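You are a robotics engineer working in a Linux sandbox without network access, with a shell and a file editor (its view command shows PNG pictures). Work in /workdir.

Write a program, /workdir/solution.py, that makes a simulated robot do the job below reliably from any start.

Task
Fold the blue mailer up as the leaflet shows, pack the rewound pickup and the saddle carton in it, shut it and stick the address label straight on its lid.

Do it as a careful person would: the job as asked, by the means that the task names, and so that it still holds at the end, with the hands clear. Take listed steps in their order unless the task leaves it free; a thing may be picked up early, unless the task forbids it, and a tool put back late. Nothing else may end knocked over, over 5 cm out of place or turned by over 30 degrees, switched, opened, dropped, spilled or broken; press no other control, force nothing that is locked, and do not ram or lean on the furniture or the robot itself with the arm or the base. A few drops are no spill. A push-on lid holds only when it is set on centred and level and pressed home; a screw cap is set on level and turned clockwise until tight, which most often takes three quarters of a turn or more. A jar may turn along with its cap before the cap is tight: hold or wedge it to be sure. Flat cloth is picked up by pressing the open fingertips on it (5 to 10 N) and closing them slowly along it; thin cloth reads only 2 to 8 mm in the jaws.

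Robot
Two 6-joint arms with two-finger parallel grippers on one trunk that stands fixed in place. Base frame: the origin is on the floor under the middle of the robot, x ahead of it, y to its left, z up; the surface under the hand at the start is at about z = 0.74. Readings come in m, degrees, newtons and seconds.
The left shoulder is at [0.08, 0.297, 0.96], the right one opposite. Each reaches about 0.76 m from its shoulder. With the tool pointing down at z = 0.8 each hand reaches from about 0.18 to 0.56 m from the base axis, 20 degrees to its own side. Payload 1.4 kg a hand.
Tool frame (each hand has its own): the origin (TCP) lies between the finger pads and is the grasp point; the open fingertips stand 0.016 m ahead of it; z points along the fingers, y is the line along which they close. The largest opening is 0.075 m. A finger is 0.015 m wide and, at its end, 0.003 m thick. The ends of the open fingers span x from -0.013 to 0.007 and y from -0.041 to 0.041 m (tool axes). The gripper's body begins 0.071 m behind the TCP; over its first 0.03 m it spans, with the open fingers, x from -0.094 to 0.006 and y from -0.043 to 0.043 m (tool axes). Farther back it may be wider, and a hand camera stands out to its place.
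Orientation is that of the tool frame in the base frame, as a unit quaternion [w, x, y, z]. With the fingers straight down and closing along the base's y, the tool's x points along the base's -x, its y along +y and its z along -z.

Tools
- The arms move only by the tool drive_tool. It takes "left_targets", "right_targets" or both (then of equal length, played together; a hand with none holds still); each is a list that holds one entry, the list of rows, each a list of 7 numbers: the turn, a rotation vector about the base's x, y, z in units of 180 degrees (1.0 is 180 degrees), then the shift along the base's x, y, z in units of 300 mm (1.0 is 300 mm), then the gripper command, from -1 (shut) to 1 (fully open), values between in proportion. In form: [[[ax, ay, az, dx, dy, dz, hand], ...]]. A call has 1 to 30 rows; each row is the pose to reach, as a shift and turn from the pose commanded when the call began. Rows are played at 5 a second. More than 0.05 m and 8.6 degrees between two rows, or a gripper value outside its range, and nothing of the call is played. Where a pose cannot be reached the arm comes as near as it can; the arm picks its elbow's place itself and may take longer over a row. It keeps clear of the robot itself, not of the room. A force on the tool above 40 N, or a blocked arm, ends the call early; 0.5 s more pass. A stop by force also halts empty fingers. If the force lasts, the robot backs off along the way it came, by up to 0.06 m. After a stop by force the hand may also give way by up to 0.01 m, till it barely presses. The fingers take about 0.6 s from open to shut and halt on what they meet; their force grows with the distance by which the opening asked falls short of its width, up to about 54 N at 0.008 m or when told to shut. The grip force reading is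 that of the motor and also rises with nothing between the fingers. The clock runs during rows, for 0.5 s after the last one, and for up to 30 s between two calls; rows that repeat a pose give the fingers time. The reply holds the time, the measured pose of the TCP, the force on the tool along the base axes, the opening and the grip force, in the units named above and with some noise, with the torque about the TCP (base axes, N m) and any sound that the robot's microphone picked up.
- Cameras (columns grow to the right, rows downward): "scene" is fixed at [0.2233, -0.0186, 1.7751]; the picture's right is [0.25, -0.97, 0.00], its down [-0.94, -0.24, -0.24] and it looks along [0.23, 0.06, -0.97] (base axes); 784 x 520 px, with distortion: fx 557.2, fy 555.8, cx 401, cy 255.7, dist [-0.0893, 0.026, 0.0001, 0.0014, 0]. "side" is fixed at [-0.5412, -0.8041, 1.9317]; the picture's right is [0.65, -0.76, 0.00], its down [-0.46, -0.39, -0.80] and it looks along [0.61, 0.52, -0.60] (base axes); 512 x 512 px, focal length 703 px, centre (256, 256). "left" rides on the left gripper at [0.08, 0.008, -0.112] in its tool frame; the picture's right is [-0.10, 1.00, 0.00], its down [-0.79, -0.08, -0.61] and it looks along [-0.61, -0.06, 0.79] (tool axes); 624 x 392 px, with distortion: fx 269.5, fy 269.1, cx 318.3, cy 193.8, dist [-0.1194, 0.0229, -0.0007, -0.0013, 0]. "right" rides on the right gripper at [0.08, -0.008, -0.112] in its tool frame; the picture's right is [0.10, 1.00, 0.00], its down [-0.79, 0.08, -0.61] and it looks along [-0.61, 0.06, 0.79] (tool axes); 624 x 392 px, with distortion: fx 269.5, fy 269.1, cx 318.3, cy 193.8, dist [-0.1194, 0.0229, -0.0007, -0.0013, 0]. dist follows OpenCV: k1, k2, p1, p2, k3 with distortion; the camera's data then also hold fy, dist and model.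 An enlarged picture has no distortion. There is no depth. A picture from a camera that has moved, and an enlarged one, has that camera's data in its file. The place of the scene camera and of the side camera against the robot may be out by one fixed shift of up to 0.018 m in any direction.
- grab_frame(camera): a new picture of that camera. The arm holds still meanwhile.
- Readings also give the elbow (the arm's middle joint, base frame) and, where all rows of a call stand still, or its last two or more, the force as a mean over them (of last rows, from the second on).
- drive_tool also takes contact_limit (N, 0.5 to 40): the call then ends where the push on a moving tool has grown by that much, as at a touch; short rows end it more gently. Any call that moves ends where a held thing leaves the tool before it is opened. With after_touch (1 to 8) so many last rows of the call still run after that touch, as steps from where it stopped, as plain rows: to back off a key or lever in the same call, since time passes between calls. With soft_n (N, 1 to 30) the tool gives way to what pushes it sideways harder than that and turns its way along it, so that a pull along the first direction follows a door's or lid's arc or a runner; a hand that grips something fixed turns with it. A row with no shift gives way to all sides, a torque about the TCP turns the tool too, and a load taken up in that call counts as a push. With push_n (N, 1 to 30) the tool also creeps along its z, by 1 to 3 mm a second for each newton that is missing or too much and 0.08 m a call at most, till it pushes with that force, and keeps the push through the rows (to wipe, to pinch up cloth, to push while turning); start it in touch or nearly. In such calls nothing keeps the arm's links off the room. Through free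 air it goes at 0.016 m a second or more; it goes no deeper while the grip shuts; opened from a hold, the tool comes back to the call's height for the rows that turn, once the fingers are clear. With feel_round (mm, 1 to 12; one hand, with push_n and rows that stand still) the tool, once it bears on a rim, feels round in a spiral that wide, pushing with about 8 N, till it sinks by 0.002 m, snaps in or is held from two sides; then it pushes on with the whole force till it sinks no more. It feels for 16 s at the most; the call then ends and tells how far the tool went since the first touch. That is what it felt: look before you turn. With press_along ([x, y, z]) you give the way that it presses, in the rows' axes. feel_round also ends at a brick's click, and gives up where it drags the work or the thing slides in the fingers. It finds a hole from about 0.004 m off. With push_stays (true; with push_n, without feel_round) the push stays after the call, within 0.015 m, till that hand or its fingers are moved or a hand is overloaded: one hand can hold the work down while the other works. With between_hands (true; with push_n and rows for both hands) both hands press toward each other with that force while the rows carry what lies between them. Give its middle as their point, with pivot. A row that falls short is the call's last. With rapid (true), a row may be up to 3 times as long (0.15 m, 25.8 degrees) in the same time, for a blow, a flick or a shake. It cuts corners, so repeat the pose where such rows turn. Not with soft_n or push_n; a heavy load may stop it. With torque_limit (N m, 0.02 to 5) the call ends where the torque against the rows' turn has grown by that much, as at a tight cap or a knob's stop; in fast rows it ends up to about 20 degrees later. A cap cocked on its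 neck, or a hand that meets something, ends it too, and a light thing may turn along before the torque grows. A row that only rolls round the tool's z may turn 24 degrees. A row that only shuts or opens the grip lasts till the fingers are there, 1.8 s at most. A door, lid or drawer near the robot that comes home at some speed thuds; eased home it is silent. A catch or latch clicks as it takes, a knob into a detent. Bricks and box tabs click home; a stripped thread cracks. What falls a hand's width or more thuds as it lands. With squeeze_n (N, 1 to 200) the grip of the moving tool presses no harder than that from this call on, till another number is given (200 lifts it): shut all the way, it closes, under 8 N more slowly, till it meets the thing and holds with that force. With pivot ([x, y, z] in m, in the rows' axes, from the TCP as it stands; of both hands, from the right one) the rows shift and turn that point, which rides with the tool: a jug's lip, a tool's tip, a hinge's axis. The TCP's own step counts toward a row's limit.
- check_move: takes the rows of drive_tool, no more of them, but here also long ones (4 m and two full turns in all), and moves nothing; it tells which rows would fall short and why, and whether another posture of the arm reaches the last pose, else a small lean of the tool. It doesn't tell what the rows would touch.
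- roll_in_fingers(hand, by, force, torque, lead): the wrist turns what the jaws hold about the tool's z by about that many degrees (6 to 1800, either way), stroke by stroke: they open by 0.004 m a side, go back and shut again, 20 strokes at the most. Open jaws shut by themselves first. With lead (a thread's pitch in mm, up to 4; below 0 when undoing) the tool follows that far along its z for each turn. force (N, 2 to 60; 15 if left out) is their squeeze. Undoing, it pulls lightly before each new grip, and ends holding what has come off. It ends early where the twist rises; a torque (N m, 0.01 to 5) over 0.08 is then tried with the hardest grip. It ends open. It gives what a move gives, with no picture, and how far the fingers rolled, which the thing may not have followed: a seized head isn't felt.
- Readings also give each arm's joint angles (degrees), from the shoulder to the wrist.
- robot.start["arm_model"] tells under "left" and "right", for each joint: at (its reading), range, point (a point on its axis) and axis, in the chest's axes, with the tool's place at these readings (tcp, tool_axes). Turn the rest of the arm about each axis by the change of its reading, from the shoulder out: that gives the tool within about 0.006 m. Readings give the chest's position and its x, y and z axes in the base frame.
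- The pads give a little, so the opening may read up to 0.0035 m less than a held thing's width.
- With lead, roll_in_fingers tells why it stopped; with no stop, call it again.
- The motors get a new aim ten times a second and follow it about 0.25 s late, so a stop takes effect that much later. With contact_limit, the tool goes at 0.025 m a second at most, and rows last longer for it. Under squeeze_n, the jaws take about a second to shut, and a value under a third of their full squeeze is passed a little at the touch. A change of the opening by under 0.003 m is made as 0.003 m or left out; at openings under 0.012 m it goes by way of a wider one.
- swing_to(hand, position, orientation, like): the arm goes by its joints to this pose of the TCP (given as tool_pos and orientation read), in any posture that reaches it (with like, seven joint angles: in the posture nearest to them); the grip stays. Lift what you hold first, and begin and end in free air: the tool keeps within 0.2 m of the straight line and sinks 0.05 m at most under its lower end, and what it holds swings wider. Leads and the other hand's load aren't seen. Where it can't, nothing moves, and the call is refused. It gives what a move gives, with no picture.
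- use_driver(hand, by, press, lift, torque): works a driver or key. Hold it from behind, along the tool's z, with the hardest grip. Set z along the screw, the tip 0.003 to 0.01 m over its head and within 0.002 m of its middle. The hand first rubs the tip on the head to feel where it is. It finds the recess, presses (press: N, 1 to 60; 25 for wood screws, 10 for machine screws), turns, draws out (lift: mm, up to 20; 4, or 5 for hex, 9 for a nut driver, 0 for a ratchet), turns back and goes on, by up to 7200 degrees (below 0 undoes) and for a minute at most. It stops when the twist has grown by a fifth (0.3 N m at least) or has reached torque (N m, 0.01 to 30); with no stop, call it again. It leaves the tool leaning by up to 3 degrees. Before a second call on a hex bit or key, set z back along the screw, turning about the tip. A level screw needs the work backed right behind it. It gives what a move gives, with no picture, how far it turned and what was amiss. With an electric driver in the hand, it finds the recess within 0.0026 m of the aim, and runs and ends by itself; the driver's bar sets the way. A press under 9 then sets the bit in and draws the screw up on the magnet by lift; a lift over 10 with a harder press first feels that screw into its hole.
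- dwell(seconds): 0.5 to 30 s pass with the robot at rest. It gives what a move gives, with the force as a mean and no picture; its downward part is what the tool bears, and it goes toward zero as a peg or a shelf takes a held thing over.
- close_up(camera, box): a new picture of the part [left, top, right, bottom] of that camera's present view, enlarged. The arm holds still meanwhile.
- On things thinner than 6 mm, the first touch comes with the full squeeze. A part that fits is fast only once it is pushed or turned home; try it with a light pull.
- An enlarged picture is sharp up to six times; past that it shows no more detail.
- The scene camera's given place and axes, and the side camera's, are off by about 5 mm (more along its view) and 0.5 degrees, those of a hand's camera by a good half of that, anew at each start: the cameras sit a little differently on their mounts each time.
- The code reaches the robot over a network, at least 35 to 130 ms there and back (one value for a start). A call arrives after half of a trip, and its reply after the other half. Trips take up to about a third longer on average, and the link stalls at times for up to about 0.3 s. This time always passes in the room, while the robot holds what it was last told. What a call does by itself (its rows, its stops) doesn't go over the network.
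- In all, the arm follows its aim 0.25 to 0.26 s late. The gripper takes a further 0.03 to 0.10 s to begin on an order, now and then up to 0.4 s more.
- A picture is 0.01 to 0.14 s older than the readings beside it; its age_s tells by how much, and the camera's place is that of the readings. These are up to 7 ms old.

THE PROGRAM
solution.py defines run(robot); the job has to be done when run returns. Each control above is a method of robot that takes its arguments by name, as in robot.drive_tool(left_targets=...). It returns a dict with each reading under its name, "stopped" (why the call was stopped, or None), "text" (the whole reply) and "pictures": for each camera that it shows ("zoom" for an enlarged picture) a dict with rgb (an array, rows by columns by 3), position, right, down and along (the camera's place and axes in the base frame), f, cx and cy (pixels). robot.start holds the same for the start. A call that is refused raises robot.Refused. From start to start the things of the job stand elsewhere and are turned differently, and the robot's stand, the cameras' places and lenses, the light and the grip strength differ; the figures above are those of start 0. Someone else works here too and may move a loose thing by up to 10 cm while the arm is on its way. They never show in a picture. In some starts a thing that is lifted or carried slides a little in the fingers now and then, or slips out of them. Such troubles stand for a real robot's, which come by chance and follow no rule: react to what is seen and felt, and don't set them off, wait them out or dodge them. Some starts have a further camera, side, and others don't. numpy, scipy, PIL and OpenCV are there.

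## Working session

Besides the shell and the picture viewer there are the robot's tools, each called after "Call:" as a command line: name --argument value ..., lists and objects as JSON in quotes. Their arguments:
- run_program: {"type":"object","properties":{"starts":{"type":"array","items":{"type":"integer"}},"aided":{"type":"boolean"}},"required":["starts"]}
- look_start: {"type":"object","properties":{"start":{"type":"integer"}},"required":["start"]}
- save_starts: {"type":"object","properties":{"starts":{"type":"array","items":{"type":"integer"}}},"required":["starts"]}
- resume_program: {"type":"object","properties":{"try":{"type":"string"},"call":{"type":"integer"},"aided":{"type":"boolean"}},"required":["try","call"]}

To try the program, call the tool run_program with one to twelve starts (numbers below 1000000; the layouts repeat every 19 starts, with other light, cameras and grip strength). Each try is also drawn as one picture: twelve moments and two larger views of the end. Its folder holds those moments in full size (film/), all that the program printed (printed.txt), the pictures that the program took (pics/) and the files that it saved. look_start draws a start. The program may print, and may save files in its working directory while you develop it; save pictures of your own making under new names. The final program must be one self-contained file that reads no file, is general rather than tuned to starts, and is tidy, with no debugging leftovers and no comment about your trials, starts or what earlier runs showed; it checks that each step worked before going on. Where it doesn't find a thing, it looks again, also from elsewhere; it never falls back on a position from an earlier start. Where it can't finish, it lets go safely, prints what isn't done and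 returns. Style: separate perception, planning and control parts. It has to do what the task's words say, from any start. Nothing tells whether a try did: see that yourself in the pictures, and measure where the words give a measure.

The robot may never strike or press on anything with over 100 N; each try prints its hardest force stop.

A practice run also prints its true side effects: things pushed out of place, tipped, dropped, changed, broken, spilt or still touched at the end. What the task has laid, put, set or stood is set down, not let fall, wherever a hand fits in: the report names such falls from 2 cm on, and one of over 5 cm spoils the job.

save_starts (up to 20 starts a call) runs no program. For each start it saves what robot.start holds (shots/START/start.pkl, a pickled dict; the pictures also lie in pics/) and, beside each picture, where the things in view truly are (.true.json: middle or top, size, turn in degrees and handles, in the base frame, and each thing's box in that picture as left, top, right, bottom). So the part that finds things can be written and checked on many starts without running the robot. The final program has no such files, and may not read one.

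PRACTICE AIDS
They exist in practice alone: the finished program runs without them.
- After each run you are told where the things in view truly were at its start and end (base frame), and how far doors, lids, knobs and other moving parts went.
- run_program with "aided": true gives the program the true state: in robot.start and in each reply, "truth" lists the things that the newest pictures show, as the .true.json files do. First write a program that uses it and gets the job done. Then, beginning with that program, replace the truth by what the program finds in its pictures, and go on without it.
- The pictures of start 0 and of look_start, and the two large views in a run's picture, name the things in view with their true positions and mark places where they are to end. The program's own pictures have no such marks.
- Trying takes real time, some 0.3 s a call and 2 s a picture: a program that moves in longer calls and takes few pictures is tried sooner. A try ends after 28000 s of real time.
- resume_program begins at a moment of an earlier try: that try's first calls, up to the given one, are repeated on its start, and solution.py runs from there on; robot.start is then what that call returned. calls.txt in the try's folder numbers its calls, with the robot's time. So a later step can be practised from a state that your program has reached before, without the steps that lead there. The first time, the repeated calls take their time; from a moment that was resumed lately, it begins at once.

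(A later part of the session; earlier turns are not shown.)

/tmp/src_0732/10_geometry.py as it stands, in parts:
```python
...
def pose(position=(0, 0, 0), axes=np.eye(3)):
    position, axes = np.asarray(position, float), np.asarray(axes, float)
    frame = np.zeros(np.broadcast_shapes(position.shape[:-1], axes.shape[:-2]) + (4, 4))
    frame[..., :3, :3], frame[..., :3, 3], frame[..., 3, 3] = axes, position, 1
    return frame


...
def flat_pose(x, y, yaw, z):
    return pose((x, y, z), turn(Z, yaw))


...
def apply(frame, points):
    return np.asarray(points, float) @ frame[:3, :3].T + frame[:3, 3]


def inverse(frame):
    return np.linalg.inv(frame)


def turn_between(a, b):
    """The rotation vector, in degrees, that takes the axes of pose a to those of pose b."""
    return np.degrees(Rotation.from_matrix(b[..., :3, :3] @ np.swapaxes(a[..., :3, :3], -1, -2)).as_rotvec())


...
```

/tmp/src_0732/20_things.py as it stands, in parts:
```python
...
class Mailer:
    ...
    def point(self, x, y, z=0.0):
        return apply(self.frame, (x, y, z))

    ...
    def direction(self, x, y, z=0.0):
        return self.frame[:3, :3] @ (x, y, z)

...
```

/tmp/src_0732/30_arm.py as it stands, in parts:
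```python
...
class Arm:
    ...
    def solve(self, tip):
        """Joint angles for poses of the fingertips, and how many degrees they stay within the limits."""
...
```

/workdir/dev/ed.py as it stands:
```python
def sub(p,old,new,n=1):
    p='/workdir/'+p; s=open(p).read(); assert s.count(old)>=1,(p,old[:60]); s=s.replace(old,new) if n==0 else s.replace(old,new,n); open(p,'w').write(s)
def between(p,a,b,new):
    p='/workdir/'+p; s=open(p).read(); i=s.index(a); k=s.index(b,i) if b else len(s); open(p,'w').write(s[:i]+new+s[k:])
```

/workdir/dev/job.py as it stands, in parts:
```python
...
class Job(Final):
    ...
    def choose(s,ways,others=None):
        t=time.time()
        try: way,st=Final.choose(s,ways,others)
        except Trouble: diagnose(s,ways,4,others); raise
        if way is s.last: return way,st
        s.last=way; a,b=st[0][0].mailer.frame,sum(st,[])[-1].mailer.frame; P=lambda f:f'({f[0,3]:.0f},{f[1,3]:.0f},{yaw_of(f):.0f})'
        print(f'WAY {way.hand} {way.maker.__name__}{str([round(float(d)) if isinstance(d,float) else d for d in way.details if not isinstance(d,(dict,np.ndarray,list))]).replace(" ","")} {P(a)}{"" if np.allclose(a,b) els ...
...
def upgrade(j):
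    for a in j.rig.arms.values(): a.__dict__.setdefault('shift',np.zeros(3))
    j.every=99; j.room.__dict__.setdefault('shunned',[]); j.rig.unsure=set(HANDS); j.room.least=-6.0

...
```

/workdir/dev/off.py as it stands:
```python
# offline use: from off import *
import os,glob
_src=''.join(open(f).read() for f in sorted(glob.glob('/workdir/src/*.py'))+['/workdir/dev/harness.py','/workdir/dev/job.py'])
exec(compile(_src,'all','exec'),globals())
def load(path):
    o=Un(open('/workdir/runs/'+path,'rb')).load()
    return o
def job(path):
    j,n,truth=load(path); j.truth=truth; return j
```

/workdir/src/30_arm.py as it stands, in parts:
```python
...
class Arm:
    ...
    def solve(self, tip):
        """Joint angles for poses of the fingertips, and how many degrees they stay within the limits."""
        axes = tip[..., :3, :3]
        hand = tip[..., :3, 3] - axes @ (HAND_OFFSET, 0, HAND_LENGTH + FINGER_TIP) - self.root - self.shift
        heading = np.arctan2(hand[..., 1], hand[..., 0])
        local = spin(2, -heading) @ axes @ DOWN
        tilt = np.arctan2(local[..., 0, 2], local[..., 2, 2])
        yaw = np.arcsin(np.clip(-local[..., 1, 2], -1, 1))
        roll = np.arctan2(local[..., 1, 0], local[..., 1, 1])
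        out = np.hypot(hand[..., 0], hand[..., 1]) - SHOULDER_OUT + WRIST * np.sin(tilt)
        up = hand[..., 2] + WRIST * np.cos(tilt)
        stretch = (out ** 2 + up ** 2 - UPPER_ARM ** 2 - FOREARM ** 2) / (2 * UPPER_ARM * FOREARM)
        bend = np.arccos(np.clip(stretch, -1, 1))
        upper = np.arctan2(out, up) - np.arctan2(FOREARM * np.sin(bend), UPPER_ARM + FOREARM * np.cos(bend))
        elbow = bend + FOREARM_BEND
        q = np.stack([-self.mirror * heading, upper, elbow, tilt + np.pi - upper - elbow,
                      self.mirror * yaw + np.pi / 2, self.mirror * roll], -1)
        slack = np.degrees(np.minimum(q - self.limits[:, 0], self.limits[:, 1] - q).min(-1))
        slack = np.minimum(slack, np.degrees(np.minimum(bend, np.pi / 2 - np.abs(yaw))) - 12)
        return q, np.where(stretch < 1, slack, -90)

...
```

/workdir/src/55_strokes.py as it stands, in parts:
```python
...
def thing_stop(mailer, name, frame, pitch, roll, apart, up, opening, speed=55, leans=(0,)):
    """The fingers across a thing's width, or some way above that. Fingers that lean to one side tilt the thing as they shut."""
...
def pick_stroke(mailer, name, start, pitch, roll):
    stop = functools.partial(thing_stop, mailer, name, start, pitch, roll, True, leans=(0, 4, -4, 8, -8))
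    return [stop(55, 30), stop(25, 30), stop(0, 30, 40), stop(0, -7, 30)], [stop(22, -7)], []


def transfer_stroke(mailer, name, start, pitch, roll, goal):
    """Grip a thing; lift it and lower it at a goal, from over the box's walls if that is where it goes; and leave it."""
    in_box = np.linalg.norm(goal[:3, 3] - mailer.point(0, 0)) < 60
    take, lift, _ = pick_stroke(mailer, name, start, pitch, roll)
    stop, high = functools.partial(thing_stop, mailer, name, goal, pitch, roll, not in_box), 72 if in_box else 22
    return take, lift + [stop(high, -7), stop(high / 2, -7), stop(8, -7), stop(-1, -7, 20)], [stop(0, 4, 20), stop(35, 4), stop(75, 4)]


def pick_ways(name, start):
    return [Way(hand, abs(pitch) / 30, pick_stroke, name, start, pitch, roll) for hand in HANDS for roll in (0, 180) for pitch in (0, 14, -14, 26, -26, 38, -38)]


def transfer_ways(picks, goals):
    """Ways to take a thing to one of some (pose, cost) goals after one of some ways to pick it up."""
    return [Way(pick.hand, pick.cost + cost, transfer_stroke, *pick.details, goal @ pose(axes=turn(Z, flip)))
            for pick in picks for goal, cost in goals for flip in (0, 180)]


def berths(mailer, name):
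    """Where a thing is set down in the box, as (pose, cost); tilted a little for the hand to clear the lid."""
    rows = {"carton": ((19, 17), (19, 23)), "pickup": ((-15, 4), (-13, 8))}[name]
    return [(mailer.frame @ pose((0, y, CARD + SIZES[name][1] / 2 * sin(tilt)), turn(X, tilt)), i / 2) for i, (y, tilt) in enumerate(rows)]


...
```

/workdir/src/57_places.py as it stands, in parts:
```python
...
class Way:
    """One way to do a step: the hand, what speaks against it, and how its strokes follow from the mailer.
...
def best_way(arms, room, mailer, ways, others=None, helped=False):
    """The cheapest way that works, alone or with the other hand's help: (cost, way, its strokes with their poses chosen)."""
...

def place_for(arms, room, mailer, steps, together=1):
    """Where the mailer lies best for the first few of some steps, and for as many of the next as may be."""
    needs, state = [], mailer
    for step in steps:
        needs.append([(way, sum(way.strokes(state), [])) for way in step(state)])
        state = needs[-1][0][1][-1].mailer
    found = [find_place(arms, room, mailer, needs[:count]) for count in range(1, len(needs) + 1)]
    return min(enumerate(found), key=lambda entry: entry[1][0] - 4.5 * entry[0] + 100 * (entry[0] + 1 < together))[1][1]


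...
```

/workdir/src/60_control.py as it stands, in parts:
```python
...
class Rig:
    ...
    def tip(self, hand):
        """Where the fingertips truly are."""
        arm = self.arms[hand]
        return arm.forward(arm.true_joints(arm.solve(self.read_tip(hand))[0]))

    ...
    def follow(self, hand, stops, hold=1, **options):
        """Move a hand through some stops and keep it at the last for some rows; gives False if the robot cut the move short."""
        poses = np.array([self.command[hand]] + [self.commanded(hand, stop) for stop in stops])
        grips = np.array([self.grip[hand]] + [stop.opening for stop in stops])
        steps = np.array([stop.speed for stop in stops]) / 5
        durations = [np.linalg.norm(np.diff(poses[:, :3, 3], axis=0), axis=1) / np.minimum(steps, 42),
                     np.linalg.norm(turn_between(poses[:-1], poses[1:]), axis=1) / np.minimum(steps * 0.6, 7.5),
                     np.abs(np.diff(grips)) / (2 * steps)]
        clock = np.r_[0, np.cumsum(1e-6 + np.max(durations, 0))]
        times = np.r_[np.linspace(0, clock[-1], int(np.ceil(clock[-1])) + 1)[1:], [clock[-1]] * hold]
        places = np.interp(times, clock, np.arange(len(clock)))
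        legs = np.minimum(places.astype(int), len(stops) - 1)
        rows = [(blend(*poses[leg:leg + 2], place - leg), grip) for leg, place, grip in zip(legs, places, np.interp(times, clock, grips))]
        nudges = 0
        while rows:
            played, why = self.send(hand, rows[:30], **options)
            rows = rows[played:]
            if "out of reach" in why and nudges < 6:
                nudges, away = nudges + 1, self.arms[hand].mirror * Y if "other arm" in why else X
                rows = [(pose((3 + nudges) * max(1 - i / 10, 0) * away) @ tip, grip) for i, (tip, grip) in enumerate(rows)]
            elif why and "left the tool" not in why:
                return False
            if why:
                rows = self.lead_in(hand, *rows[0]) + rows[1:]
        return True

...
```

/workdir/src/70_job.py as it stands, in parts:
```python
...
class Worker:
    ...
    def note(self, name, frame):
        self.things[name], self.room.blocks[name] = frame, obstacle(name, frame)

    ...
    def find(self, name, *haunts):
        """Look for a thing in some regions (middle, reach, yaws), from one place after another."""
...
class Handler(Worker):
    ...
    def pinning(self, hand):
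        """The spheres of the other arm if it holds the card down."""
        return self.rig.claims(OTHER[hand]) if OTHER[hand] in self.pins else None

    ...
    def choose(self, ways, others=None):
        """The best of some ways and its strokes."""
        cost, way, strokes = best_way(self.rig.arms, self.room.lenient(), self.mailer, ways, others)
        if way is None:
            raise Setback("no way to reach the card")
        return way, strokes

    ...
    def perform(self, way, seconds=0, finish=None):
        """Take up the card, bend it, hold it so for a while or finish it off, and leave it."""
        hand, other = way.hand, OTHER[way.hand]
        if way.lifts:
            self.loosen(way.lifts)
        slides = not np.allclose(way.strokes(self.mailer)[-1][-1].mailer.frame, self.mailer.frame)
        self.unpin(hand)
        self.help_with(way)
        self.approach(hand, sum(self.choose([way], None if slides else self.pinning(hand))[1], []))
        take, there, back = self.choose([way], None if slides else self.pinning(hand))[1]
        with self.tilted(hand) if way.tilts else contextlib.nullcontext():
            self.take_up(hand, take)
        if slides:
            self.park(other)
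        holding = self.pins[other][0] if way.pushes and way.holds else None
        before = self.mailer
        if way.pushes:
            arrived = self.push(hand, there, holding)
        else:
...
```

Call:
resume_program --try "112_start59" --call 109 --aided true

```text
start 59: the program ran to its end; ended at 416 s after 42 calls; force stops 0; side effects: none; picture: runs/114_start59/film.png
truly, at the start (base frame, m): blue mailer middle [0.294, 0.069, 0.741], turned -58.0 degrees; rewound pickup middle [0.482, 0.354, 0.748], turned -13.0 degrees; blue mailer inside top [0.297, 0.071, 0.743], turned -58.0 degrees; saddle carton middle [0.517, 0.279, 0.748], turned 140.0 degrees; address label middle [0.398, -0.275, 0.815], turned -72.0 degrees; blue mailer right front ear middle [0.281, -0.06, 0.741], turned to -0.0 degrees (shut 90.0, open 0.0); blue mailer front wall middle [0.226, 0.026, 0.741], turned to 0.0 degrees (shut 90.0, open 0.0); blue mailer right outer wall middle [0.353, -0.027, 0.741], turned to -0.0 degrees (shut 90.0, open 0.0); blue mailer right wall top middle [0.371, -0.054, 0.741], turned to -0.0 degrees (shut 90.0, open 0.0); blue mailer right inner wall middle [0.387, -0.081, 0.741], turned to -0.0 degrees (shut 90.0, open 0.0); blue mailer right back ear middle [0.415, 0.024, 0.741], turned to 0.0 degrees (shut 90.0, open 0.0); blue mailer back wall middle [0.363, 0.111, 0.741], turned to -0.0 degrees (shut 90.0, open 0.0); blue mailer left front ear middle [0.173, 0.114, 0.741], turned to -0.0 degrees (shut 90.0, open 0.0); blue mailer left back ear middle [0.307, 0.197, 0.741], turned to 0.0 degrees (shut 90.0, open 0.0); blue mailer left lid wing middle [0.381, 0.232, 0.741], turned to 0.0 degrees (shut 90.0, open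 0.0); blue mailer left outer wall middle [0.235, 0.164, 0.741], turned to -0.0 degrees (shut 90.0, open 0.0)
truly, at the end (base frame, m): blue mailer middle [0.353, 0.043, 0.742], turned -109.0 degrees; rewound pickup middle [0.482, 0.354, 0.748], turned -13.0 degrees; blue mailer inside top [0.357, 0.042, 0.743], turned -109.0 degrees; saddle carton middle [0.583, 0.312, 0.748], turned 136.0 degrees; address label middle [0.398, -0.275, 0.815], turned -72.0 degrees; machine head middle [0.36, -0.441, 0.763], turned -86.0 degrees; machine head middle [0.359, -0.495, 0.763], turned -96.0 degrees; machine head middle [0.36, -0.545, 0.763], turned -87.0 degrees; machine head middle [0.36, -0.598, 0.763], turned -93.0 degrees; label feeder middle [0.439, -0.262, 0.777], turned -72.0 degrees; ukulele neck middle [0.26, -0.652, 0.767], turned -90.0 degrees; neck stand middle [0.26, -0.668, 0.748], turned -90.0 degrees; bush nut middle [0.345, -0.675, 0.752], turned -90.0 degrees; blue mailer left inner wall middle [0.41, 0.21, 0.744], turned to 1.2 degrees (shut 90.0, open 0.0); bush washer middle [0.383, -0.675, 0.757], turned -90.0 degrees; blue mailer left front ear middle [0.334, 0.158, 0.769], turned to -0.9 degrees (shut 90.0, open 0.0)
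truly, parts that move: blue mailer right front ear turns from 90 (shut) to 0 (open) degrees: -0 at the start, -12.2 to 22.5 on the way, -2.3 at the end; blue mailer front wall turns from 90 (shut) to 0 (open) degrees: 0 at the start, 0 to 139.7 on the way, 82.8 at the end; blue mailer right outer wall turns from 90 (shut) to 0 (open) degrees: -0 at the start, -0.9 to -0 on the way, -0.1 at the end; blue mailer right wall top turns from 90 (shut) to 0 (open) degrees: -0 at the start, -0 to 1.6 on the way, 0.8 at the end; blue mailer right inner wall turns from 90 (shut) to 0 (open) degrees: -0 at the start, -0 to -0 on the way, -0 at the end; blue mailer right back ear turns from 90 (shut) to 0 (open) degrees: 0 at the start, -3.1 to 0 on the way, -1.3 at the end; blue mailer back wall turns from 90 (shut) to 0 (open) degrees: -0 at the start, -0 to 79.4 on the way, 79.4 at the end; blue mailer left front ear turns from 90 (shut) to 0 (open) degrees: -0 at the start, -10 to -0 on the way, -0.9 at the end
from 112_start59/ck_109.pkl
cost 0.7
[112] seen l d[-2,-4,-1]y0 front=51 back=48 lbe=5 rfe=22
[113] pin 24@-150c-67  l[-2,4,-3] e[-2,-6,-7] F[0,-1,19] o0.0 M[0,1]y-0t0 
WAY right flatten_stroke['right'] (351,41,-109) 0@-180c-90
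[116] seen r d[-1,0,1]y-0 front=51 back=48 lbe=5 rfe=23
[117] 1/1 r[106,-45,45] e[1,-1,1] F[1,0,1] o0.0 M[0,0]y0t0 
[120] push 1.0N r[116,-71,23] e[-1,1,1] F[-1,3,1] o0.0 M[0,0]y0t0 rfe=-4/-7 front=40/43
[122] 2/2 r[115,-58,34] e[1,-2,-4] F[-1,-1,-1] o0.0 M[0,0]y0t0 rfe=5/5
[123] seen r d[1,2,0]y-0 front=41 back=48 lbe=5 rfe=5
CK 123 123
cost 3.0
[127] seen l d[1,-2,-1]y0 front=40 back=46 lbe=5 rfe=5
[128] pin 24@180c-156  l[-4,27,-1] e[-4,-3,-6] F[0,1,18] o0.0 M[-1,1]y-0t0 
WAY right front_stroke[22] (350,40,-110) 24@-60c23 24@-120c20 24@-90c21 24@-60c23
[130] seen r d[-3,3,1]y0 front=40 back=47 lbe=5 rfe=5
[131] 3/3 r[24,-101,14] e[2,-1,-2] F[1,-1,-1] o0.0 M[1,-1]y-0t0 
[132] 7/7 r[24,-21,31] e[2,-7,3] F[1,-6,6] o0.0 M[1,-1]y-0t0 rfe=-6/5 front=138/147 lfe=-6/0
[134] 4/4 r[24,-77,40] e[2,-1,-3] F[1,0,-1] o0.0 M[2,-1]y-0t0 rfe=-2/5 front=83/79
[135] seen r d[-2,2,0]y-0 front=82 back=47 lbe=5 rfe=5!-2
CK 135 135
cost 2.8
[138] seen r d[3,-4,-1]y1 front=82 back=48 lbe=5 rfe=4!-2
[139] pin 24@-1c-133  r[143,-3,1] e[8,-3,-4] F[1,-1,22] o0.0 M[-1,1]y-0t0 rfe=-2/5
WAY left regrip_stroke['back','left',143,(111,85),22,55,1] (351,41,-109) 36@163c24 38@-158c-11 60@-131c-29 36@166c7
[141] seen l d[-1,3,0]y0 front=85 back=49 lbe=5 rfe=4!-2
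[142] 4/4 l[-113,58,31] e[-2,1,-4] F[-2,4,0] o2.0 M[-1,3]y-1t0 rfe=-2/4 lbe=14/5
[143] 6/6 l[-115,24,19] e[-4,-1,-3] F[-3,4,6] o2.7 M[-1,-2]y1t0 rfe=-2/4 lbe=-1/5
[145] 7/7 l[-135,65,73] e[2,1,2] F[2,-2,0] o25.5 M[-1,-2]y1t0 rfe=-2/4
[146] seen l d[0,-2,1]y1 front=84 back=80?12 lbe=5 rfe=4!-2
CK 146 146
[151] seen s d[0,-3,-1]y-1 front=83 back=78 lbe=4
```

```bash
cd /workdir; cat runs/114_start59/printed.txt | cut -c1-170; cat > /tmp/pk.py <<'E'
import sys,glob,time,re
sys.path.insert(0,'/workdir/dev')
from off import *
j=job('112_start57/ck_410.pkl'); upgrade(j)
base=j.things['carton'].copy()
for d in ((0,0),(7,7),(15,0),(30,0),(45,0)):
    j.note('carton',pose((*d,0))@base); t=time.time()
    picks=j.picks('carton'); 
    c,w,st=best_way(j.rig.arms,j.room,j.mailer,transfer_ways(picks,berths(j.mailer,'carton')))
    print(d,[p.details[2:] for p in picks],round(c,1),w and w.details[2:4],w and [(int(np.argmin(np.abs(s.poses-s.pose).sum((1,2)))),round(float(j.rig.arms['left'].solve(s.pose)[1]))) for s in sum(st,[])[:5]],round(time.time()-t,1))
E
python3 /tmp/pk.py
```

```text
from 112_start59/ck_109.pkl
cost 0.7
[112] seen l d[-2,-4,-1]y0 front=51 back=48 lbe=5 rfe=22
[113] pin 24@-150c-67  l[-2,4,-3] e[-2,-6,-7] F[0,-1,19] o0.0 M[0,1]y-0t0 
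WAY right flatten_stroke['right'] (351,41,-109) 0@-180c-90
[116] seen r d[-1,0,1]y-0 front=51 back=48 lbe=5 rfe=23
[117] 1/1 r[106,-45,45] e[1,-1,1] F[1,0,1] o0.0 M[0,0]y0t0 
[120] push 1.0N r[116,-71,23] e[-1,1,1] F[-1,3,1] o0.0 M[0,0]y0t0 rfe=-4/-7 front=40/43
[122] 2/2 r[115,-58,34] e[1,-2,-4] F[-1,-1,-1] o0.0 M[0,0]y0t0 rfe=5/5
[123] seen r d[1,2,0]y-0 front=41 back=48 lbe=5 rfe=5
CK 123 123
cost 3.0
[127] seen l d[1,-2,-1]y0 front=40 back=46 lbe=5 rfe=5
[128] pin 24@180c-156  l[-4,27,-1] e[-4,-3,-6] F[0,1,18] o0.0 M[-1,1]y-0t0 
WAY right front_stroke[22] (350,40,-110) 24@-60c23 24@-120c20 24@-90c21 24@-60c23
[130] seen r d[-3,3,1]y0 front=40 back=47 lbe=5 rfe=5
[131] 3/3 r[24,-101,14] e[2,-1,-2] F[1,-1,-1] o0.0 M[1,-1]y-0t0 
[132] 7/7 r[24,-21,31] e[2,-7,3] F[1,-6,6] o0.0 M[1,-1]y-0t0 rfe=-6/5 front=138/147 lfe=-6/0
[134] 4/4 r[24,-77,40] e[2,-1,-3] F[1,0,-1] o0.0 M[2,-1]y-0t0 rfe=-2/5 front=83/79
[135] seen r d[-2,2,0]y-0 front=82 back=47 lbe=5 rfe=5!-2
CK 135 135
cost 2.8
[138] seen r d[3,-4,-1]y1 front=82 back=48 lbe=5 rfe=4!-2
[139] pin 24@-1c-133  r[143,-3,1] e[8,-3,-4] F[1,-1,22] o0.0 M[-1,1]y-0t0 rfe=-2/5
WAY left regrip_stroke['back','left',143,(111,85),22,55,1] (351,41,-109) 36@163c24 38@-158c-11 60@-131c-29 36@166c7
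[141] seen l d[-1,3,0]y0 front=85 back=49 lbe=5 rfe=4!-2
[142] 4/4 l[-113,58,31] e[-2,1,-4] F[-2,4,0] o2.0 M[-1,3]y-1t0 rfe=-2/4 lbe=14/5
[143] 6/6 l[-115,24,19] e[-4,-1,-3] F[-3,4,6] o2.7 M[-1,-2]y1t0 rfe=-2/4 lbe=-1/5
[145] 7/7 l[-135,65,73] e[2,1,2] F[2,-2,0] o25.5 M[-1,-2]y1t0 rfe=-2/4
[146] seen l d[0,-2,1]y1 front=84 back=80?12 lbe=5 rfe=4!-2
CK 146 146
[151] seen s d[0,-3,-1]y-1 front=83 back=78 lbe=4
(0, 0) [(0, 0), (14, 0), (26, 0), (38, 0), (14, 180), (26, 180), (38, 180)] 3.2 (26, 180) [(2, 9), (2, 14), (2, 17), (2, 17), (2, 15)] 0.3
(7, 7) [(0, 0), (14, 0), (26, 0), (38, 0), (26, 180), (38, 180)] 4.0 (26, 180) [(4, 18), (2, 4), (2, 8), (2, 8), (2, 5)] 0.2
(15, 0) [(14, 0), (26, 0), (38, 0), (26, 180), (38, 180)] 4.3 (26, 180) [(4, 12), (4, 17), (4, 19), (4, 19), (4, 17)] 0.2
(30, 0) [(26, 0), (38, 0), (38, 180)] 7.6 (38, 180) [(4, 12), (4, 16), (4, 18), (4, 18), (4, 16)] 0.1
(45, 0) [] inf None None 0.0
```

```bash
cd /workdir; sed -n '/\[6[0-9]\]/,/\[9[0-9]\]/p' runs/112_start61/log.txt | cut -c1-190 | head -40; echo ...; sed -n '/\[25[0-9]\]/,/\[29[0-9]\]/p' runs/112_start61/log.txt | cut -c1-190 | head -50; grep -h '!!' runs/112_start*/log.txt | cut -c1-200 | sed 's/row [0-9]*//g' | cut -d']' -f2- | cut -c1-110 | sort | uniq -c | sort -rn | head -20
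```

```text
[61] seen l d[1,-2,0]y-1 
[62] 4/4 l[-103,80,2] e[-2,4,-1] F[-9,0,2] o45.8 M[-1,1]y0t0 
  !![64] stopped in row 3 (right hand): the force on the tool passed its limit at 40 N (the readings are from after the stop); the commanded pose is now the measured one ['stopped in row 3 (
[68] push 7.0N l[-53,85,36] e[37,9,4] F[-1,-1,0] o42.9 M[2,1]y0t0 lbe=-0/42
[69] 1/1 l[-93,74,42] e[9,-2,1] F[2,1,-2] o42.9 M[2,1]y0t0 lbe=-0/13
[70] seen l d[1,2,0]y-0 
CK 70 70
WAY left pry_stroke['leftbackear',(-127.5,76),0,-1] (250,-66,-64) 7@-180c-90
[73] seen l d[0,0,0]y0 
[74] 4/4 l[-87,85,4] e[14,9,1] F[-5,0,0] o43.1 M[11,-2]y-4t0 
[75] 4/4 l[-114,75,23] e[-3,-1,-3] F[1,1,-4] o42.9 M[12,-3]y-5t0 
Trying again to fold the back: the fingers missed the card.
[83] seen s d[11,-3,0]y-5 
cost inf
l ['back', 'left', 88, (109, 88), 45, 34, -1] 24 14=platform:-35b138 15=platform:-66b138 16=j2:-7 17=platform:-65b138 18=platform:-47b138
WAY left pry_stroke['leftbackear',(-127.5,76),0,-1] (253,-77,-68) 7@-180c-90
[85] seen r d[0,0,0]y0 
[86] pin 24@-0c-0  r[13,5,2] e[3,-5,-3] F[0,1,19] o0.0 M[0,0]y-0t0 
[88] seen l d[1,-2,0]y-1 
[89] 4/4 l[-102,80,2] e[-2,4,-1] F[-6,1,2] o44.7 M[-1,1]y0t0 
[94] push 8.2N l[-91,80,34] e[0,4,2] F[-8,1,2] o44.7 M[-1,1]y0t0 lbe=41/42
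...
[250] seen l d[0,-1,-1]y0 front=82 back=81 lfe=93 lbe=86 rbe=87
[251] 4/4 l[-31,-58,43] e[-1,-2,0] F[0,0,0] o2.4 M[0,-1]y-0t0 
[252] 1/1 l[-33,-60,40] e[-3,-3,-2] F[-1,-1,12] o2.4 M[0,-1]y1t0 
WAY right ear_stroke['front','right'] (362,24,-100) 24@-0c-156 24@-0c-132 36@-10c-130 24@-0c-132
[254] seen r d[-2,-1,0]y0 front=83 back=85!79 lfe=93 lbe=86 rbe=86
  !![255] None ['right hand out of reach, approached as far as the arm can: row 2 (row 2: joint 6 at its end (1 is at the shoulder); short by 0.001 m and 5.0 degrees)']
  !![256] None ['right hand out of reach, approached as far as the arm can: row 3 (row 3: joint 6 at its end (1 is at the shoulder); short by 0.003 m and 4.0 degrees)']
  !![257] None ['right hand out of reach, approached as far as the arm can: row 6 (row 6: joint 6 at its end (1 is at the shoulder); short by 0.004 m and 8.0 degrees)']
  !![258] None ['right hand out of reach, approached as far as the arm can: row 3 (row 3: joint 6 at its end (1 is at the shoulder); short by 0.003 m and 4.0 degrees)']
  !![259] None ['right hand out of reach, approached as far as the arm can: row 6 (row 6: joint 6 at its end (1 is at the shoulder); short by 0.004 m and 8.0 degrees)']
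  !![260] None ['right hand out of reach, approached as far as the arm can: row 3 (row 3: joint 6 at its end (1 is at the shoulder); short by 0.003 m and 4.0 degrees)']
  !![261] None ['right hand out of reach, approached as far as the arm can: row 6 (row 6: joint 6 at its end (1 is at the shoulder); short by 0.005 m and 8.0 degrees)']
[261] 1/1 r[123,-48,22] e[9,26,-1] F[-1,-2,3] o0.0 M[1,0]y0t0 back=79/85 rfe=19/0
  !![262] None ['right hand out of reach, approached as far as the arm can: row 1 (row 1: joint 6 at its end (1 is at the shoulder); short by 0.003 m and 6.0 degrees)']
  !![263] None ['right hand out of reach, approached as far as the arm can: row 3 (row 3: joint 6 at its end (1 is at the shoulder); short by 0.004 m and 4.0 degrees)']
  !![264] None ['right hand out of reach, approached as far as the arm can: row 6 (row 6: joint 6 at its end (1 is at the shoulder); short by 0.005 m and 8.0 degrees)']
  !![265] None ['right hand out of reach, approached as far as the arm can: row 3 (row 3: joint 6 at its end (1 is at the shoulder); short by 0.004 m and 4.0 degrees)']
  !![266] None ['right hand out of reach, approached as far as the arm can: row 6 (row 6: joint 6 at its end (1 is at the shoulder); short by 0.006 m and 8.0 degrees)']
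  !![267] None ['right hand out of reach, approached as far as the arm can: row 3 (row 3: joint 6 at its end (1 is at the shoulder); short by 0.003 m and 4.0 degrees)']
  !![268] None ['right hand out of reach, approached as far as the arm can: row 6 (row 6: joint 6 at its end (1 is at the shoulder); short by 0.007 m and 8.0 degrees)']
[268] 1/1 r[135,-6,23] e[21,68,0] F[0,-2,-1] o0.0 M[1,0]y0t0 back=79/85 rfe=8/0
Trying again to fold the right front ear: the fingers missed the card.
[276] seen s d[3,1,0]y0 front=84 back=81 lfe=93 lbe=85 rbe=83
cost 2.6
WAY left edge_hold_stroke['front',(-30,-93),42,-22,1,12] (362,23,-99) 23@-163c177
[278] seen l d[-1,-1,1]y-1 front=82 back=79 lfe=93 lbe=86 rfe=0!8 rbe=84
[279] 4/4 l[-31,-58,43] e[-1,-1,1] F[-1,-1,1] o2.4 M[1,0]y-1t0 rfe=8/0
[280] 1/1 l[-31,-59,41] e[-1,-3,-1] F[-1,-2,13] o2.4 M[1,0]y-1t0 rfe=8/0
WAY right ear_stroke['front','right'] (360,23,-100) 24@-30c25 36@10c25 48@15c26
[282] seen r d[4,0,0]y-0 front=83 back=79 lfe=92 lbe=86 rfe=0!8 rbe=86
[283] 1/1 r[113,-75,22] e[-1,-1,-1] F[-2,0,-2] o0.0 M[-2,0]y-0t0 rfe=8/0
[301] push 1.5N H[0,3,1]r[0,0,1]o2.4 r[53,-32,28] e[2,-3,0] F[1,1,0] o0.0 M[-2,2]y1t0 rfe=148/152
[304] 4/4 r[100,-23,28] e[-1,-1,-2] F[-1,3,-1] o0.0 M[-2,2]y1t0 rfe=87/88
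[305] seen r d[-4,2,-1]y1 front=80 back=78 lfe=93 lbe=86 rfe=89?6 rbe=86
CK 305 305
CK fold_ears 305
===== roll_sides
cost 2.0
WAY right edge_hold_stroke['front',(30,-93),42,22,-1,12] (362,23,-99) 22@5c-1
[309] seen r d[2,-2,1]y-0 front=84 back=77
[310] 4/4 r[31,-51,44] e[1,-1,1] F[1,-1,1] o2.4 M[-2,-2]y0t0 front=92/92
[311] 1/1 r[33,-52,41] e[3,-2,-1] F[2,-1,12] o2.4 M[-2,-2]y0t0 
WAY left stand_stroke['left',-1] (359,21,-99) 57@-168c-82 59@-168c-81 61@-168c-81 62@-157c-73
[313] seen l d[1,-4,-2]y-0 front=92 back=75
[315] 2/2 l[-191,-1,16] e[-2,-1,-2] F[-1,1,-1] o0.0 M[0,1]y0t7 ro=6/0 lo=-0/18
[318] 8/8 l[-35,-1,57] e[-1,-1,0] F[0,-1,3] o0.0 M[0,5]y0t0 lo=90/92 lt=64/90 li=36/2
[320] 3/3 l[-132,0,94] e[2,0,0] F[1,-1,-1] o0.0 M[0,5]y0t0 lo=51/50 lt=35/42 li=18/2
[321] seen l d[-2,7,0]y0 front=90 back=74 lo=49 lt=51!35 li=2!18
CK 321 321
cost inf
     24  None ['right hand out of reach, approached as far as the arm can:  (: the arm would meet the other arm; short
     16  None ['heard: click']
     14  stopped in  (left hand): the held thing left the tool; the commanded pose is now the measured one ['stopped i
     14  None ['right hand out of reach, approached as far as the arm can:  (: joint 6 at its end (1 is at the shoulde
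      5  stopped in  (right hand): the held thing left the tool; the commanded pose is now the measured one ['stopped 
      3  None ['left hand out of reach, approached as far as the arm can:  (: the arm would meet the other arm; short 
      1  stopped in  (right hand): the force on the tool passed its limit at 40 N (the readings are from after the sto
```

```bash
cd /workdir; for s in 61 62 63 65 68 73 74; do echo "== $s"; sed -n '/===== pack/,/===== fold_flaps/p' runs/112_start$s/log.txt | grep -vE "^CK|^cost|=====" | grep -A14 "^transfer" | cut -c1-150 | grep -E "transfer|spot|4/4|moved|Trying|!!"; done; grep -hE "Trying|UNSEEN|OFF" runs/112_start{61,62,63,65,68,73,74}/log.txt | cut -c1-150
```

```text
== 61
transfer carton left (14, 180)
[393] spot carton left True [497.8 282.7] 180 d [-2.2 -2.3] true [501, 283, 748] -180 t0
[394] 4/4 l[-161,109,8] e[-1,1,2] F[0,1,1] o42.9 M[-1,0]y-0t0 
[398] 4/4 l[-1,18,18] e[-1,1,4] F[0,0,4] o42.9 M[-1,0]y-0t0 
moved carton -> [441.6 108.2] 101 True
transfer pickup left (0, 0)
[402] spot pickup left True [380.1 300. ] 0 d [0.1 0. ] true [383, 297, 748] 180 t0
[403] 4/4 l[-200,-5,8] e[0,-1,2] F[0,0,1] o18.0 M[-1,0]y-0t0 
[407] 4/4 l[1,-15,26] e[1,0,18] F[1,-1,8] o18.0 M[-1,-2]y-0t0 
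moved pickup -> [412.1 101.9] -79 True
== 62
transfer carton left (14, 180)
[339] spot carton left True [580.1 285.4] 166 d [2.3 2.2] true [584, 284, 748] -14 t0
[340] 4/4 l[-218,199,9] e[1,0,3] F[0,-4,1] o42.9 M[-2,1]y-0t0 
  !![342] stopped in row 5 (left hand): the held thing left the tool; the commanded pose is now the measured one ['stopped in row 5 (left hand): the h
[345] 4/4 l[1,19,17] e[1,2,3] F[-1,-3,2] o35.9 M[-1,0]y0t0 
Trying again to pack the carton: the carton slipped out of the fingers.
transfer carton left (14, 180)
[354] spot carton left True [535.2 278.8] 166 d [0.  0.7] true [542, 279, 748] -15 t0
[355] 4/4 l[-214,152,9] e[0,1,3] F[0,2,1] o42.9 M[0,0]y0t0 
[359] 4/4 l[2,18,21] e[2,1,6] F[0,1,1] o42.9 M[1,0]y-0t0 
moved carton -> [410.8  61.7] 92 True
transfer pickup left (0, 180)
[363] spot pickup left True [478.4 345. ] 179 d [-1.6  0. ] true [484, 343, 748] 0 t0
[364] 4/4 l[-281,96,7] e[0,2,2] F[-1,2,1] o18.3 M[1,0]y-0t0 
[368] 4/4 l[2,-15,11] e[2,-1,3] F[0,0,2] o18.3 M[0,-1]y-0t0 
moved pickup -> [380.3  59.7] 92 True
== 63
transfer carton left (14, 180)
[341] spot carton left True [579.3 231.8] -179 d [-0.7 -0.7] true [585, 230, 748] 0 t0
[342] 4/4 l[-189,102,8] e[1,1,3] F[0,-4,1] o42.8 M[0,0]y0t0 
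[346] 4/4 l[1,18,22] e[1,1,6] F[-1,-3,3] o42.8 M[-2,0]y-0t0 
moved carton -> [465.7  55.6] 81 True
[351] 4/4 l[-30,-52,45] e[0,0,2] F[0,-2,1] o2.4 M[1,1]y0t0 
[352] 4/4 l[14,-66,46] e[3,2,2] F[0,1,2] o2.4 M[6,2]y-1t0 
[353] 4/4 l[-46,-51,80] e[0,1,-2] F[3,1,-1] o44.4 M[6,2]y-1t0 
transfer pickup left (14, 180)
[356] spot pickup left True [498.5 232.7] 88 d [-1.5  0.2] true [502, 233, 748] -90 t0
[357] 4/4 l[-125,135,6] e[0,0,0] F[0,-1,1] o18.1 M[1,0]y-1t0 
[361] 4/4 l[0,-17,11] e[0,-1,2] F[1,1,1] o18.1 M[1,0]y-1t0 
moved pickup -> [431.   49.9] 120 True
== 65
transfer carton left (14, 180)
[386] spot carton left True [540.7 270.7] 89 d [0.7 0.7] true [541, 268, 748] -90 t0
[387] 4/4 l[-79,181,8] e[0,1,3] F[0,-2,2] o42.8 M[0,0]y-0t0 
[392] 4/4 l[-1,17,22] e[-1,0,6] F[-2,-2,6] o42.8 M[-1,-1]y-0t0 
moved carton -> [398.4 165.1] 100 True
[397] 4/4 l[-30,-51,43] e[0,1,1] F[0,1,1] o2.4 M[0,1]y1t0 
[399] 4/4 l[-47,-53,78] e[-1,-1,-3] F[1,1,0] o44.2 M[1,-3]y0t0 
transfer pickup left (0, 0)
[402] spot pickup left True [229.8 251.8] 64 d [-3.7 -2.9] true [235, 252, 748] 64 t0
[403] 4/4 l[-158,-99,7] e[-1,0,0] F[0,0,0] o18.0 M[0,-1]y-0t0 
[407] 4/4 l[2,-16,10] e[2,0,2] F[0,0,2] o18.0 M[0,-1]y0t0 
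moved pickup -> [366.2 134.6] -70 True
== 68
transfer carton left (26, 180)
[341] spot carton left False [460.  182.5] 90 d [0. 0.] true [395, 178, 748] 90 t0
Trying again to pack the carton: the carton was not where it had been.
transfer carton left (14, 180)
[347] spot carton left True [391.  179.6] 88 d [0.  2.3] true [395, 178, 748] 90 t0
[348] 4/4 l[-184,-19,5] e[0,0,1] F[1,1,1] o43.1 M[1,0]y-0t0 
[352] 4/4 l[0,17,17] e[0,0,3] F[1,1,1] o43.1 M[1,0]y-0t0 
moved carton -> [462.7   5.3] 101 True
[358] 4/4 l[-31,-52,44] e[-1,0,2] F[-1,-1,0] o2.5 M[0,1]y1t0 
[360] 4/4 l[-44,-53,79] e[1,-1,-2] F[2,1,-1] o44.3 M[3,-2]y-1t0 
transfer pickup left (-14, 0)
[363] spot pickup left True [558.3 198.2] -2 d [-1.7  0.7] true [565, 197, 748] 179 t0
[364] 4/4 l[-113,203,11] e[0,1,4] F[-2,-3,0] o18.0 M[1,-1]y-1t0 
[368] 4/4 l[1,-15,32] e[1,0,24] F[3,1,9] o18.0 M[-1,-1]y-0t0 
moved pickup -> [429.4 -11.3] -60 True
== 73
transfer carton left (14, 180)
[333] spot carton left True [599.3 254.3] 180 d [-0.7 -0.7] true [600, 251, 748] 0 t0
[334] 4/4 l[-267,274,9] e[1,0,2] F[0,-1,1] o43.0 M[0,1]y-0t0 
[338] 4/4 l[0,16,19] e[0,-1,5] F[1,-1,1] o43.0 M[0,-2]y-0t0 
moved carton -> [406.2 -56.6] 101 True
transfer pickup left (0, 0)
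[342] spot pickup left True [499.2 300.7] 0 d [-0.8  0.7] true [503, 297, 748] -180 t0
[343] 4/4 l[-333,180,9] e[0,1,3] F[-1,-2,1] o18.2 M[0,-2]y-0t0 
[348] 4/4 l[1,-14,18] e[1,1,10] F[-6,-3,3] o18.2 M[-1,0]y-0t0 
moved pickup -> [372.  -65.5] -79 True
== 74
transfer carton left (-14, 0)
[370] spot carton left True [559.2 155.7] 0 d [-0.8  0.7] true [564, 153, 748] -179 t0
[371] 4/4 l[-156,138,8] e[1,0,2] F[0,2,1] o42.8 M[0,2]y0t0 
[375] 4/4 l[0,17,18] e[0,-1,5] F[1,-1,1] o42.8 M[0,2]y0t0 
moved carton -> [441.5  -1.7] -90 True
transfer pickup left (0, 0)
[379] spot pickup left True [482.4 220. ] 10 d [-6.8  1.5] true [489, 219, 748] 11 t0
[380] 4/4 l[-221,61,7] e[0,1,2] F[0,2,1] o18.1 M[0,2]y0t0 
[384] 4/4 l[1,-16,26] e[1,0,18] F[0,-1,7] o18.1 M[0,-1]y-0t0 
moved pickup -> [411.3  -1.7] -89 True
Trying again to fold the back: the fingers missed the card.
Trying again to fold the right front ear: the fingers missed the card.
[397] UNSEEN l d[0,0,0]y-0 
Trying again to set the pickup aside: the pickup was not where it had been.
Trying again to pack the carton: the carton slipped out of the fingers.
Trying again to set the carton aside: the carton was not where it had been.
[97] seen l d[-6,7,-2]y2 OFF[4,-6]y-2 back=53 lbe=11!7
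[360] UNSEEN l d[0,0,0]y-0 
[114] seen r d[-10,9,1]y-0 OFF[12,-6]y1 back=58!52 lbe=21 rbe=8
[191] seen l d[-9,4,1]y0 OFF[10,-4]y0 front=84 back=81 lfe=93 lbe=84
Trying again to pack the carton: the carton was not where it had been.
[351] UNSEEN l d[0,0,0]y0 
[374] UNSEEN l d[0,0,0]y-0 
[462] UNSEEN l d[0,0,0]y0 lid=4?12 lw=88?12!71
```

```bash
cd /workdir; python3 - <<'E'
import sys,glob,pickle,re
sys.path.insert(0,'/workdir/dev')
from off import *
for s in (61,62,63,65,68,73,74):
    t=open(f'runs/112_start{s}/log.txt').read(); cks=re.findall(r'CK (\d+)',t[t.find('===== pack'):t.find('===== shut_lid')])
    o=[]
    for ck in cks:
        j=job(f'112_start{s}/ck_{ck}.pkl'); T=j.truth
        m=T['blue mailer']; F=flat_pose(m['centre'][0]*1000,m['centre'][1]*1000,m['yaw'],740)
        if j.packed: o.append(ck+':'+' '.join(f"{n[-6:]}{apply(inverse(F),np.array(T[n]['centre'])*1000).round().astype(int).tolist()}t{T[n]['tilt']}" for n in ('saddle carton','rewound pickup') if n[-6:] in j.packed))
    print(s,*o[:4],sep='\n   ')
E
```

```text
61
   400:carton[1, 16, 11]t0
   409:carton[1, 16, 11]t0 pickup[6, -17, 12]t90
   445:carton[1, 15, 12]t0 pickup[5, -18, 13]t90
   477:carton[1, 16, 12]t0 pickup[5, -18, 12]t90
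62
   361:carton[2, 22, 11]t0
   370:carton[1, 27, 11]t0 pickup[0, -12, 11]t0
   416:carton[0, 27, 11]t0 pickup[-1, -10, 11]t0
   448:carton[0, 26, 12]t0 pickup[-1, -11, 11]t0
63
   348:carton[3, 23, 11]t0
   354:carton[2, 23, 11]t0
   363:carton[2, 23, 11]t0 pickup[-1, -14, 11]t0
   400:carton[2, 22, 11]t0 pickup[-1, -14, 11]t0
65
   394:carton[4, 22, 11]t0
   400:carton[5, 22, 11]t0
   409:carton[4, 27, 11]t0 pickup[2, -13, 11]t0
   446:carton[4, 27, 12]t0 pickup[2, -11, 11]t0
68
   354:carton[3, 19, 11]t0
   361:carton[3, 19, 11]t0
   370:carton[3, 19, 11]t0 pickup[4, -19, 12]t90
   407:carton[2, 19, 11]t0 pickup[3, -20, 12]t90
73
   340:carton[0, 19, 11]t0
   350:carton[0, 19, 11]t0 pickup[2, -17, 11]t0
   387:carton[0, 20, 11]t0 pickup[2, -16, 11]t0
   417:carton[0, 20, 12]t0 pickup[2, -15, 11]t0
74
   377:carton[2, 15, 11]t0
   386:carton[2, 16, 11]t0 pickup[2, -17, 12]t90
   428:carton[4, 17, 11]t0 pickup[3, -16, 12]t90
   463:carton[4, 16, 12]t0 pickup[4, -17, 12]t90
```

```bash
cd /workdir; grep -ho "out of reach[^']*" runs/1[01][0-9]_start*/log.txt | sed -E 's/row [0-9]+//g; s/short by.*//' | sort | uniq -c; python3 - <<'E'
import sys
sys.path.insert(0,'dev')
from ed import *
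S='src/55_strokes.py'; J='src/70_job.py'; P='src/50_planning.py'; L='src/57_places.py'; C='src/60_control.py'; A='src/30_arm.py'
sub(A,"slack = np.degrees(np.minimum(q - self.limits[:, 0], self.limits[:, 1] - q).min(-1))","low, high = self.limits.T + self.zero_error\n        slack = np.degrees(np.minimum(q - low, high - q).min(-1))")
sub(C,'''if "out of reach" in why and nudges < 6:''','''if "out of reach" in why and "at its end" not in why and nudges < 6:''')
between(S,'def transfer_stroke(','def pick_ways(','''def transfer_stroke(mailer, name, start, pitch, roll, goal):
    """Grip a thing, lift it, lower it at a goal and leave it.

    Into the box it goes from over the walls, and a little in front of its goal, clear of what is behind that."""
    def stop(up, opening, speed=55, ahead=0.0):
        return thing_stop(mailer, name, pose(mailer.direction(0, -ahead * in_box)) @ goal, pitch, roll, not in_box, up, opening, speed)

    in_box = np.linalg.norm(goal[:3, 3] - mailer.point(0, 0)) < 60
    take, lift, _ = pick_stroke(mailer, name, start, pitch, roll)
    lower = [stop(up, -7, ahead=6) for up in ((72, 36, 7) if in_box else (22, 8))]
    return take, lift + lower + [stop(-1, -7, 20)], [stop(0, 4, 20), stop(35, 4), stop(75, 4)]


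''')
sub(S,'"carton": ((19, 17), (19, 23))','"carton": ((23, 17), (23, 23))')
sub(J,'''        take, there, back = self.choose([way], None if slides else self.pinning(hand))[1]
''','''        take, there, back = self.choose([from_attitude(way, self.rig.tip(hand))], None if slides else self.pinning(hand))[1]
''')
sub(L,'''def place_for(''','''def from_attitude(way, tip):
    """A way that has to begin in about the attitude of a given pose."""
    def strokes(mailer):
        take, there, back = way.strokes(mailer)
        take[0].cost = np.where(np.linalg.norm(turn_between(tip, take[0].poses), axis=-1) < 45, take[0].cost, np.inf)
        return take, there, back
    return Way(way.hand, way.cost, strokes)


def place_for(''')
sub('dev/job.py',"if way is s.last: return way,st","if way is s.last or 'from_attitude' in way.maker.__qualname__: return way,st")
E
grep -n "def turn_between" -A6 src/10_geometry.py; cat > /tmp/pk.py <<'E'
import sys,glob,time,re
sys.path.insert(0,'/workdir/dev')
from off import *
for s in (61,62,63,65,68,73,74):
    t=open(f'runs/112_start{s}/log.txt').read(); o=[]
    for name in ('carton','pickup'):
        i=t.find('transfer '+name,t.find('===== pack')); ck=re.findall(r'CK (\d+)',t[:i])[-1]
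        j=job(f'112_start{s}/ck_{ck}.pkl'); upgrade(j)
        c,w,st=best_way(j.rig.arms,j.room,j.mailer,transfer_ways(j.picks(name),berths(j.mailer,name)))
        o.append(f'{name} {c:.1f} was {re.findall("cost (.*)",t[:i])[-1]}')
    print(s,o)
E
python3 /tmp/pk.py
```

```text
      8 out of reach, approached as far as the arm can:  (: joint 4 at its end (1 is at the shoulder); 
     14 out of reach, approached as far as the arm can:  (: joint 6 at its end (1 is at the shoulder); 
     45 out of reach, approached as far as the arm can:  (: the arm would meet the other arm; 
85:def turn_between(a, b):
86-    """The rotation vector, in degrees, that takes the axes of pose a to those of pose b."""
87-    return np.degrees(Rotation.from_matrix(b[..., :3, :3] @ np.swapaxes(a[..., :3, :3], -1, -2)).as_rotvec())
88-
89-
90-def blend(a, b, share):
91-    axes = cv2.Rodrigues(np.radians(turn_between(a, b)) * share)[0] @ a[:3, :3]
61 ['carton inf was 2.3', 'pickup inf was 3.1']
62 ['carton inf was 3.2', 'pickup inf was 6.1']
63 ['carton inf was 6.9', 'pickup 3.5 was inf']
65 ['carton 3.5 was 5.3', 'pickup inf was 7.7']
68 ['carton 2.0 was 1.8', 'pickup inf was 7.2']
73 ['carton inf was 1.8', 'pickup inf was 2.4']
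74 ['carton inf was 3.0', 'pickup inf was 5.8']
```

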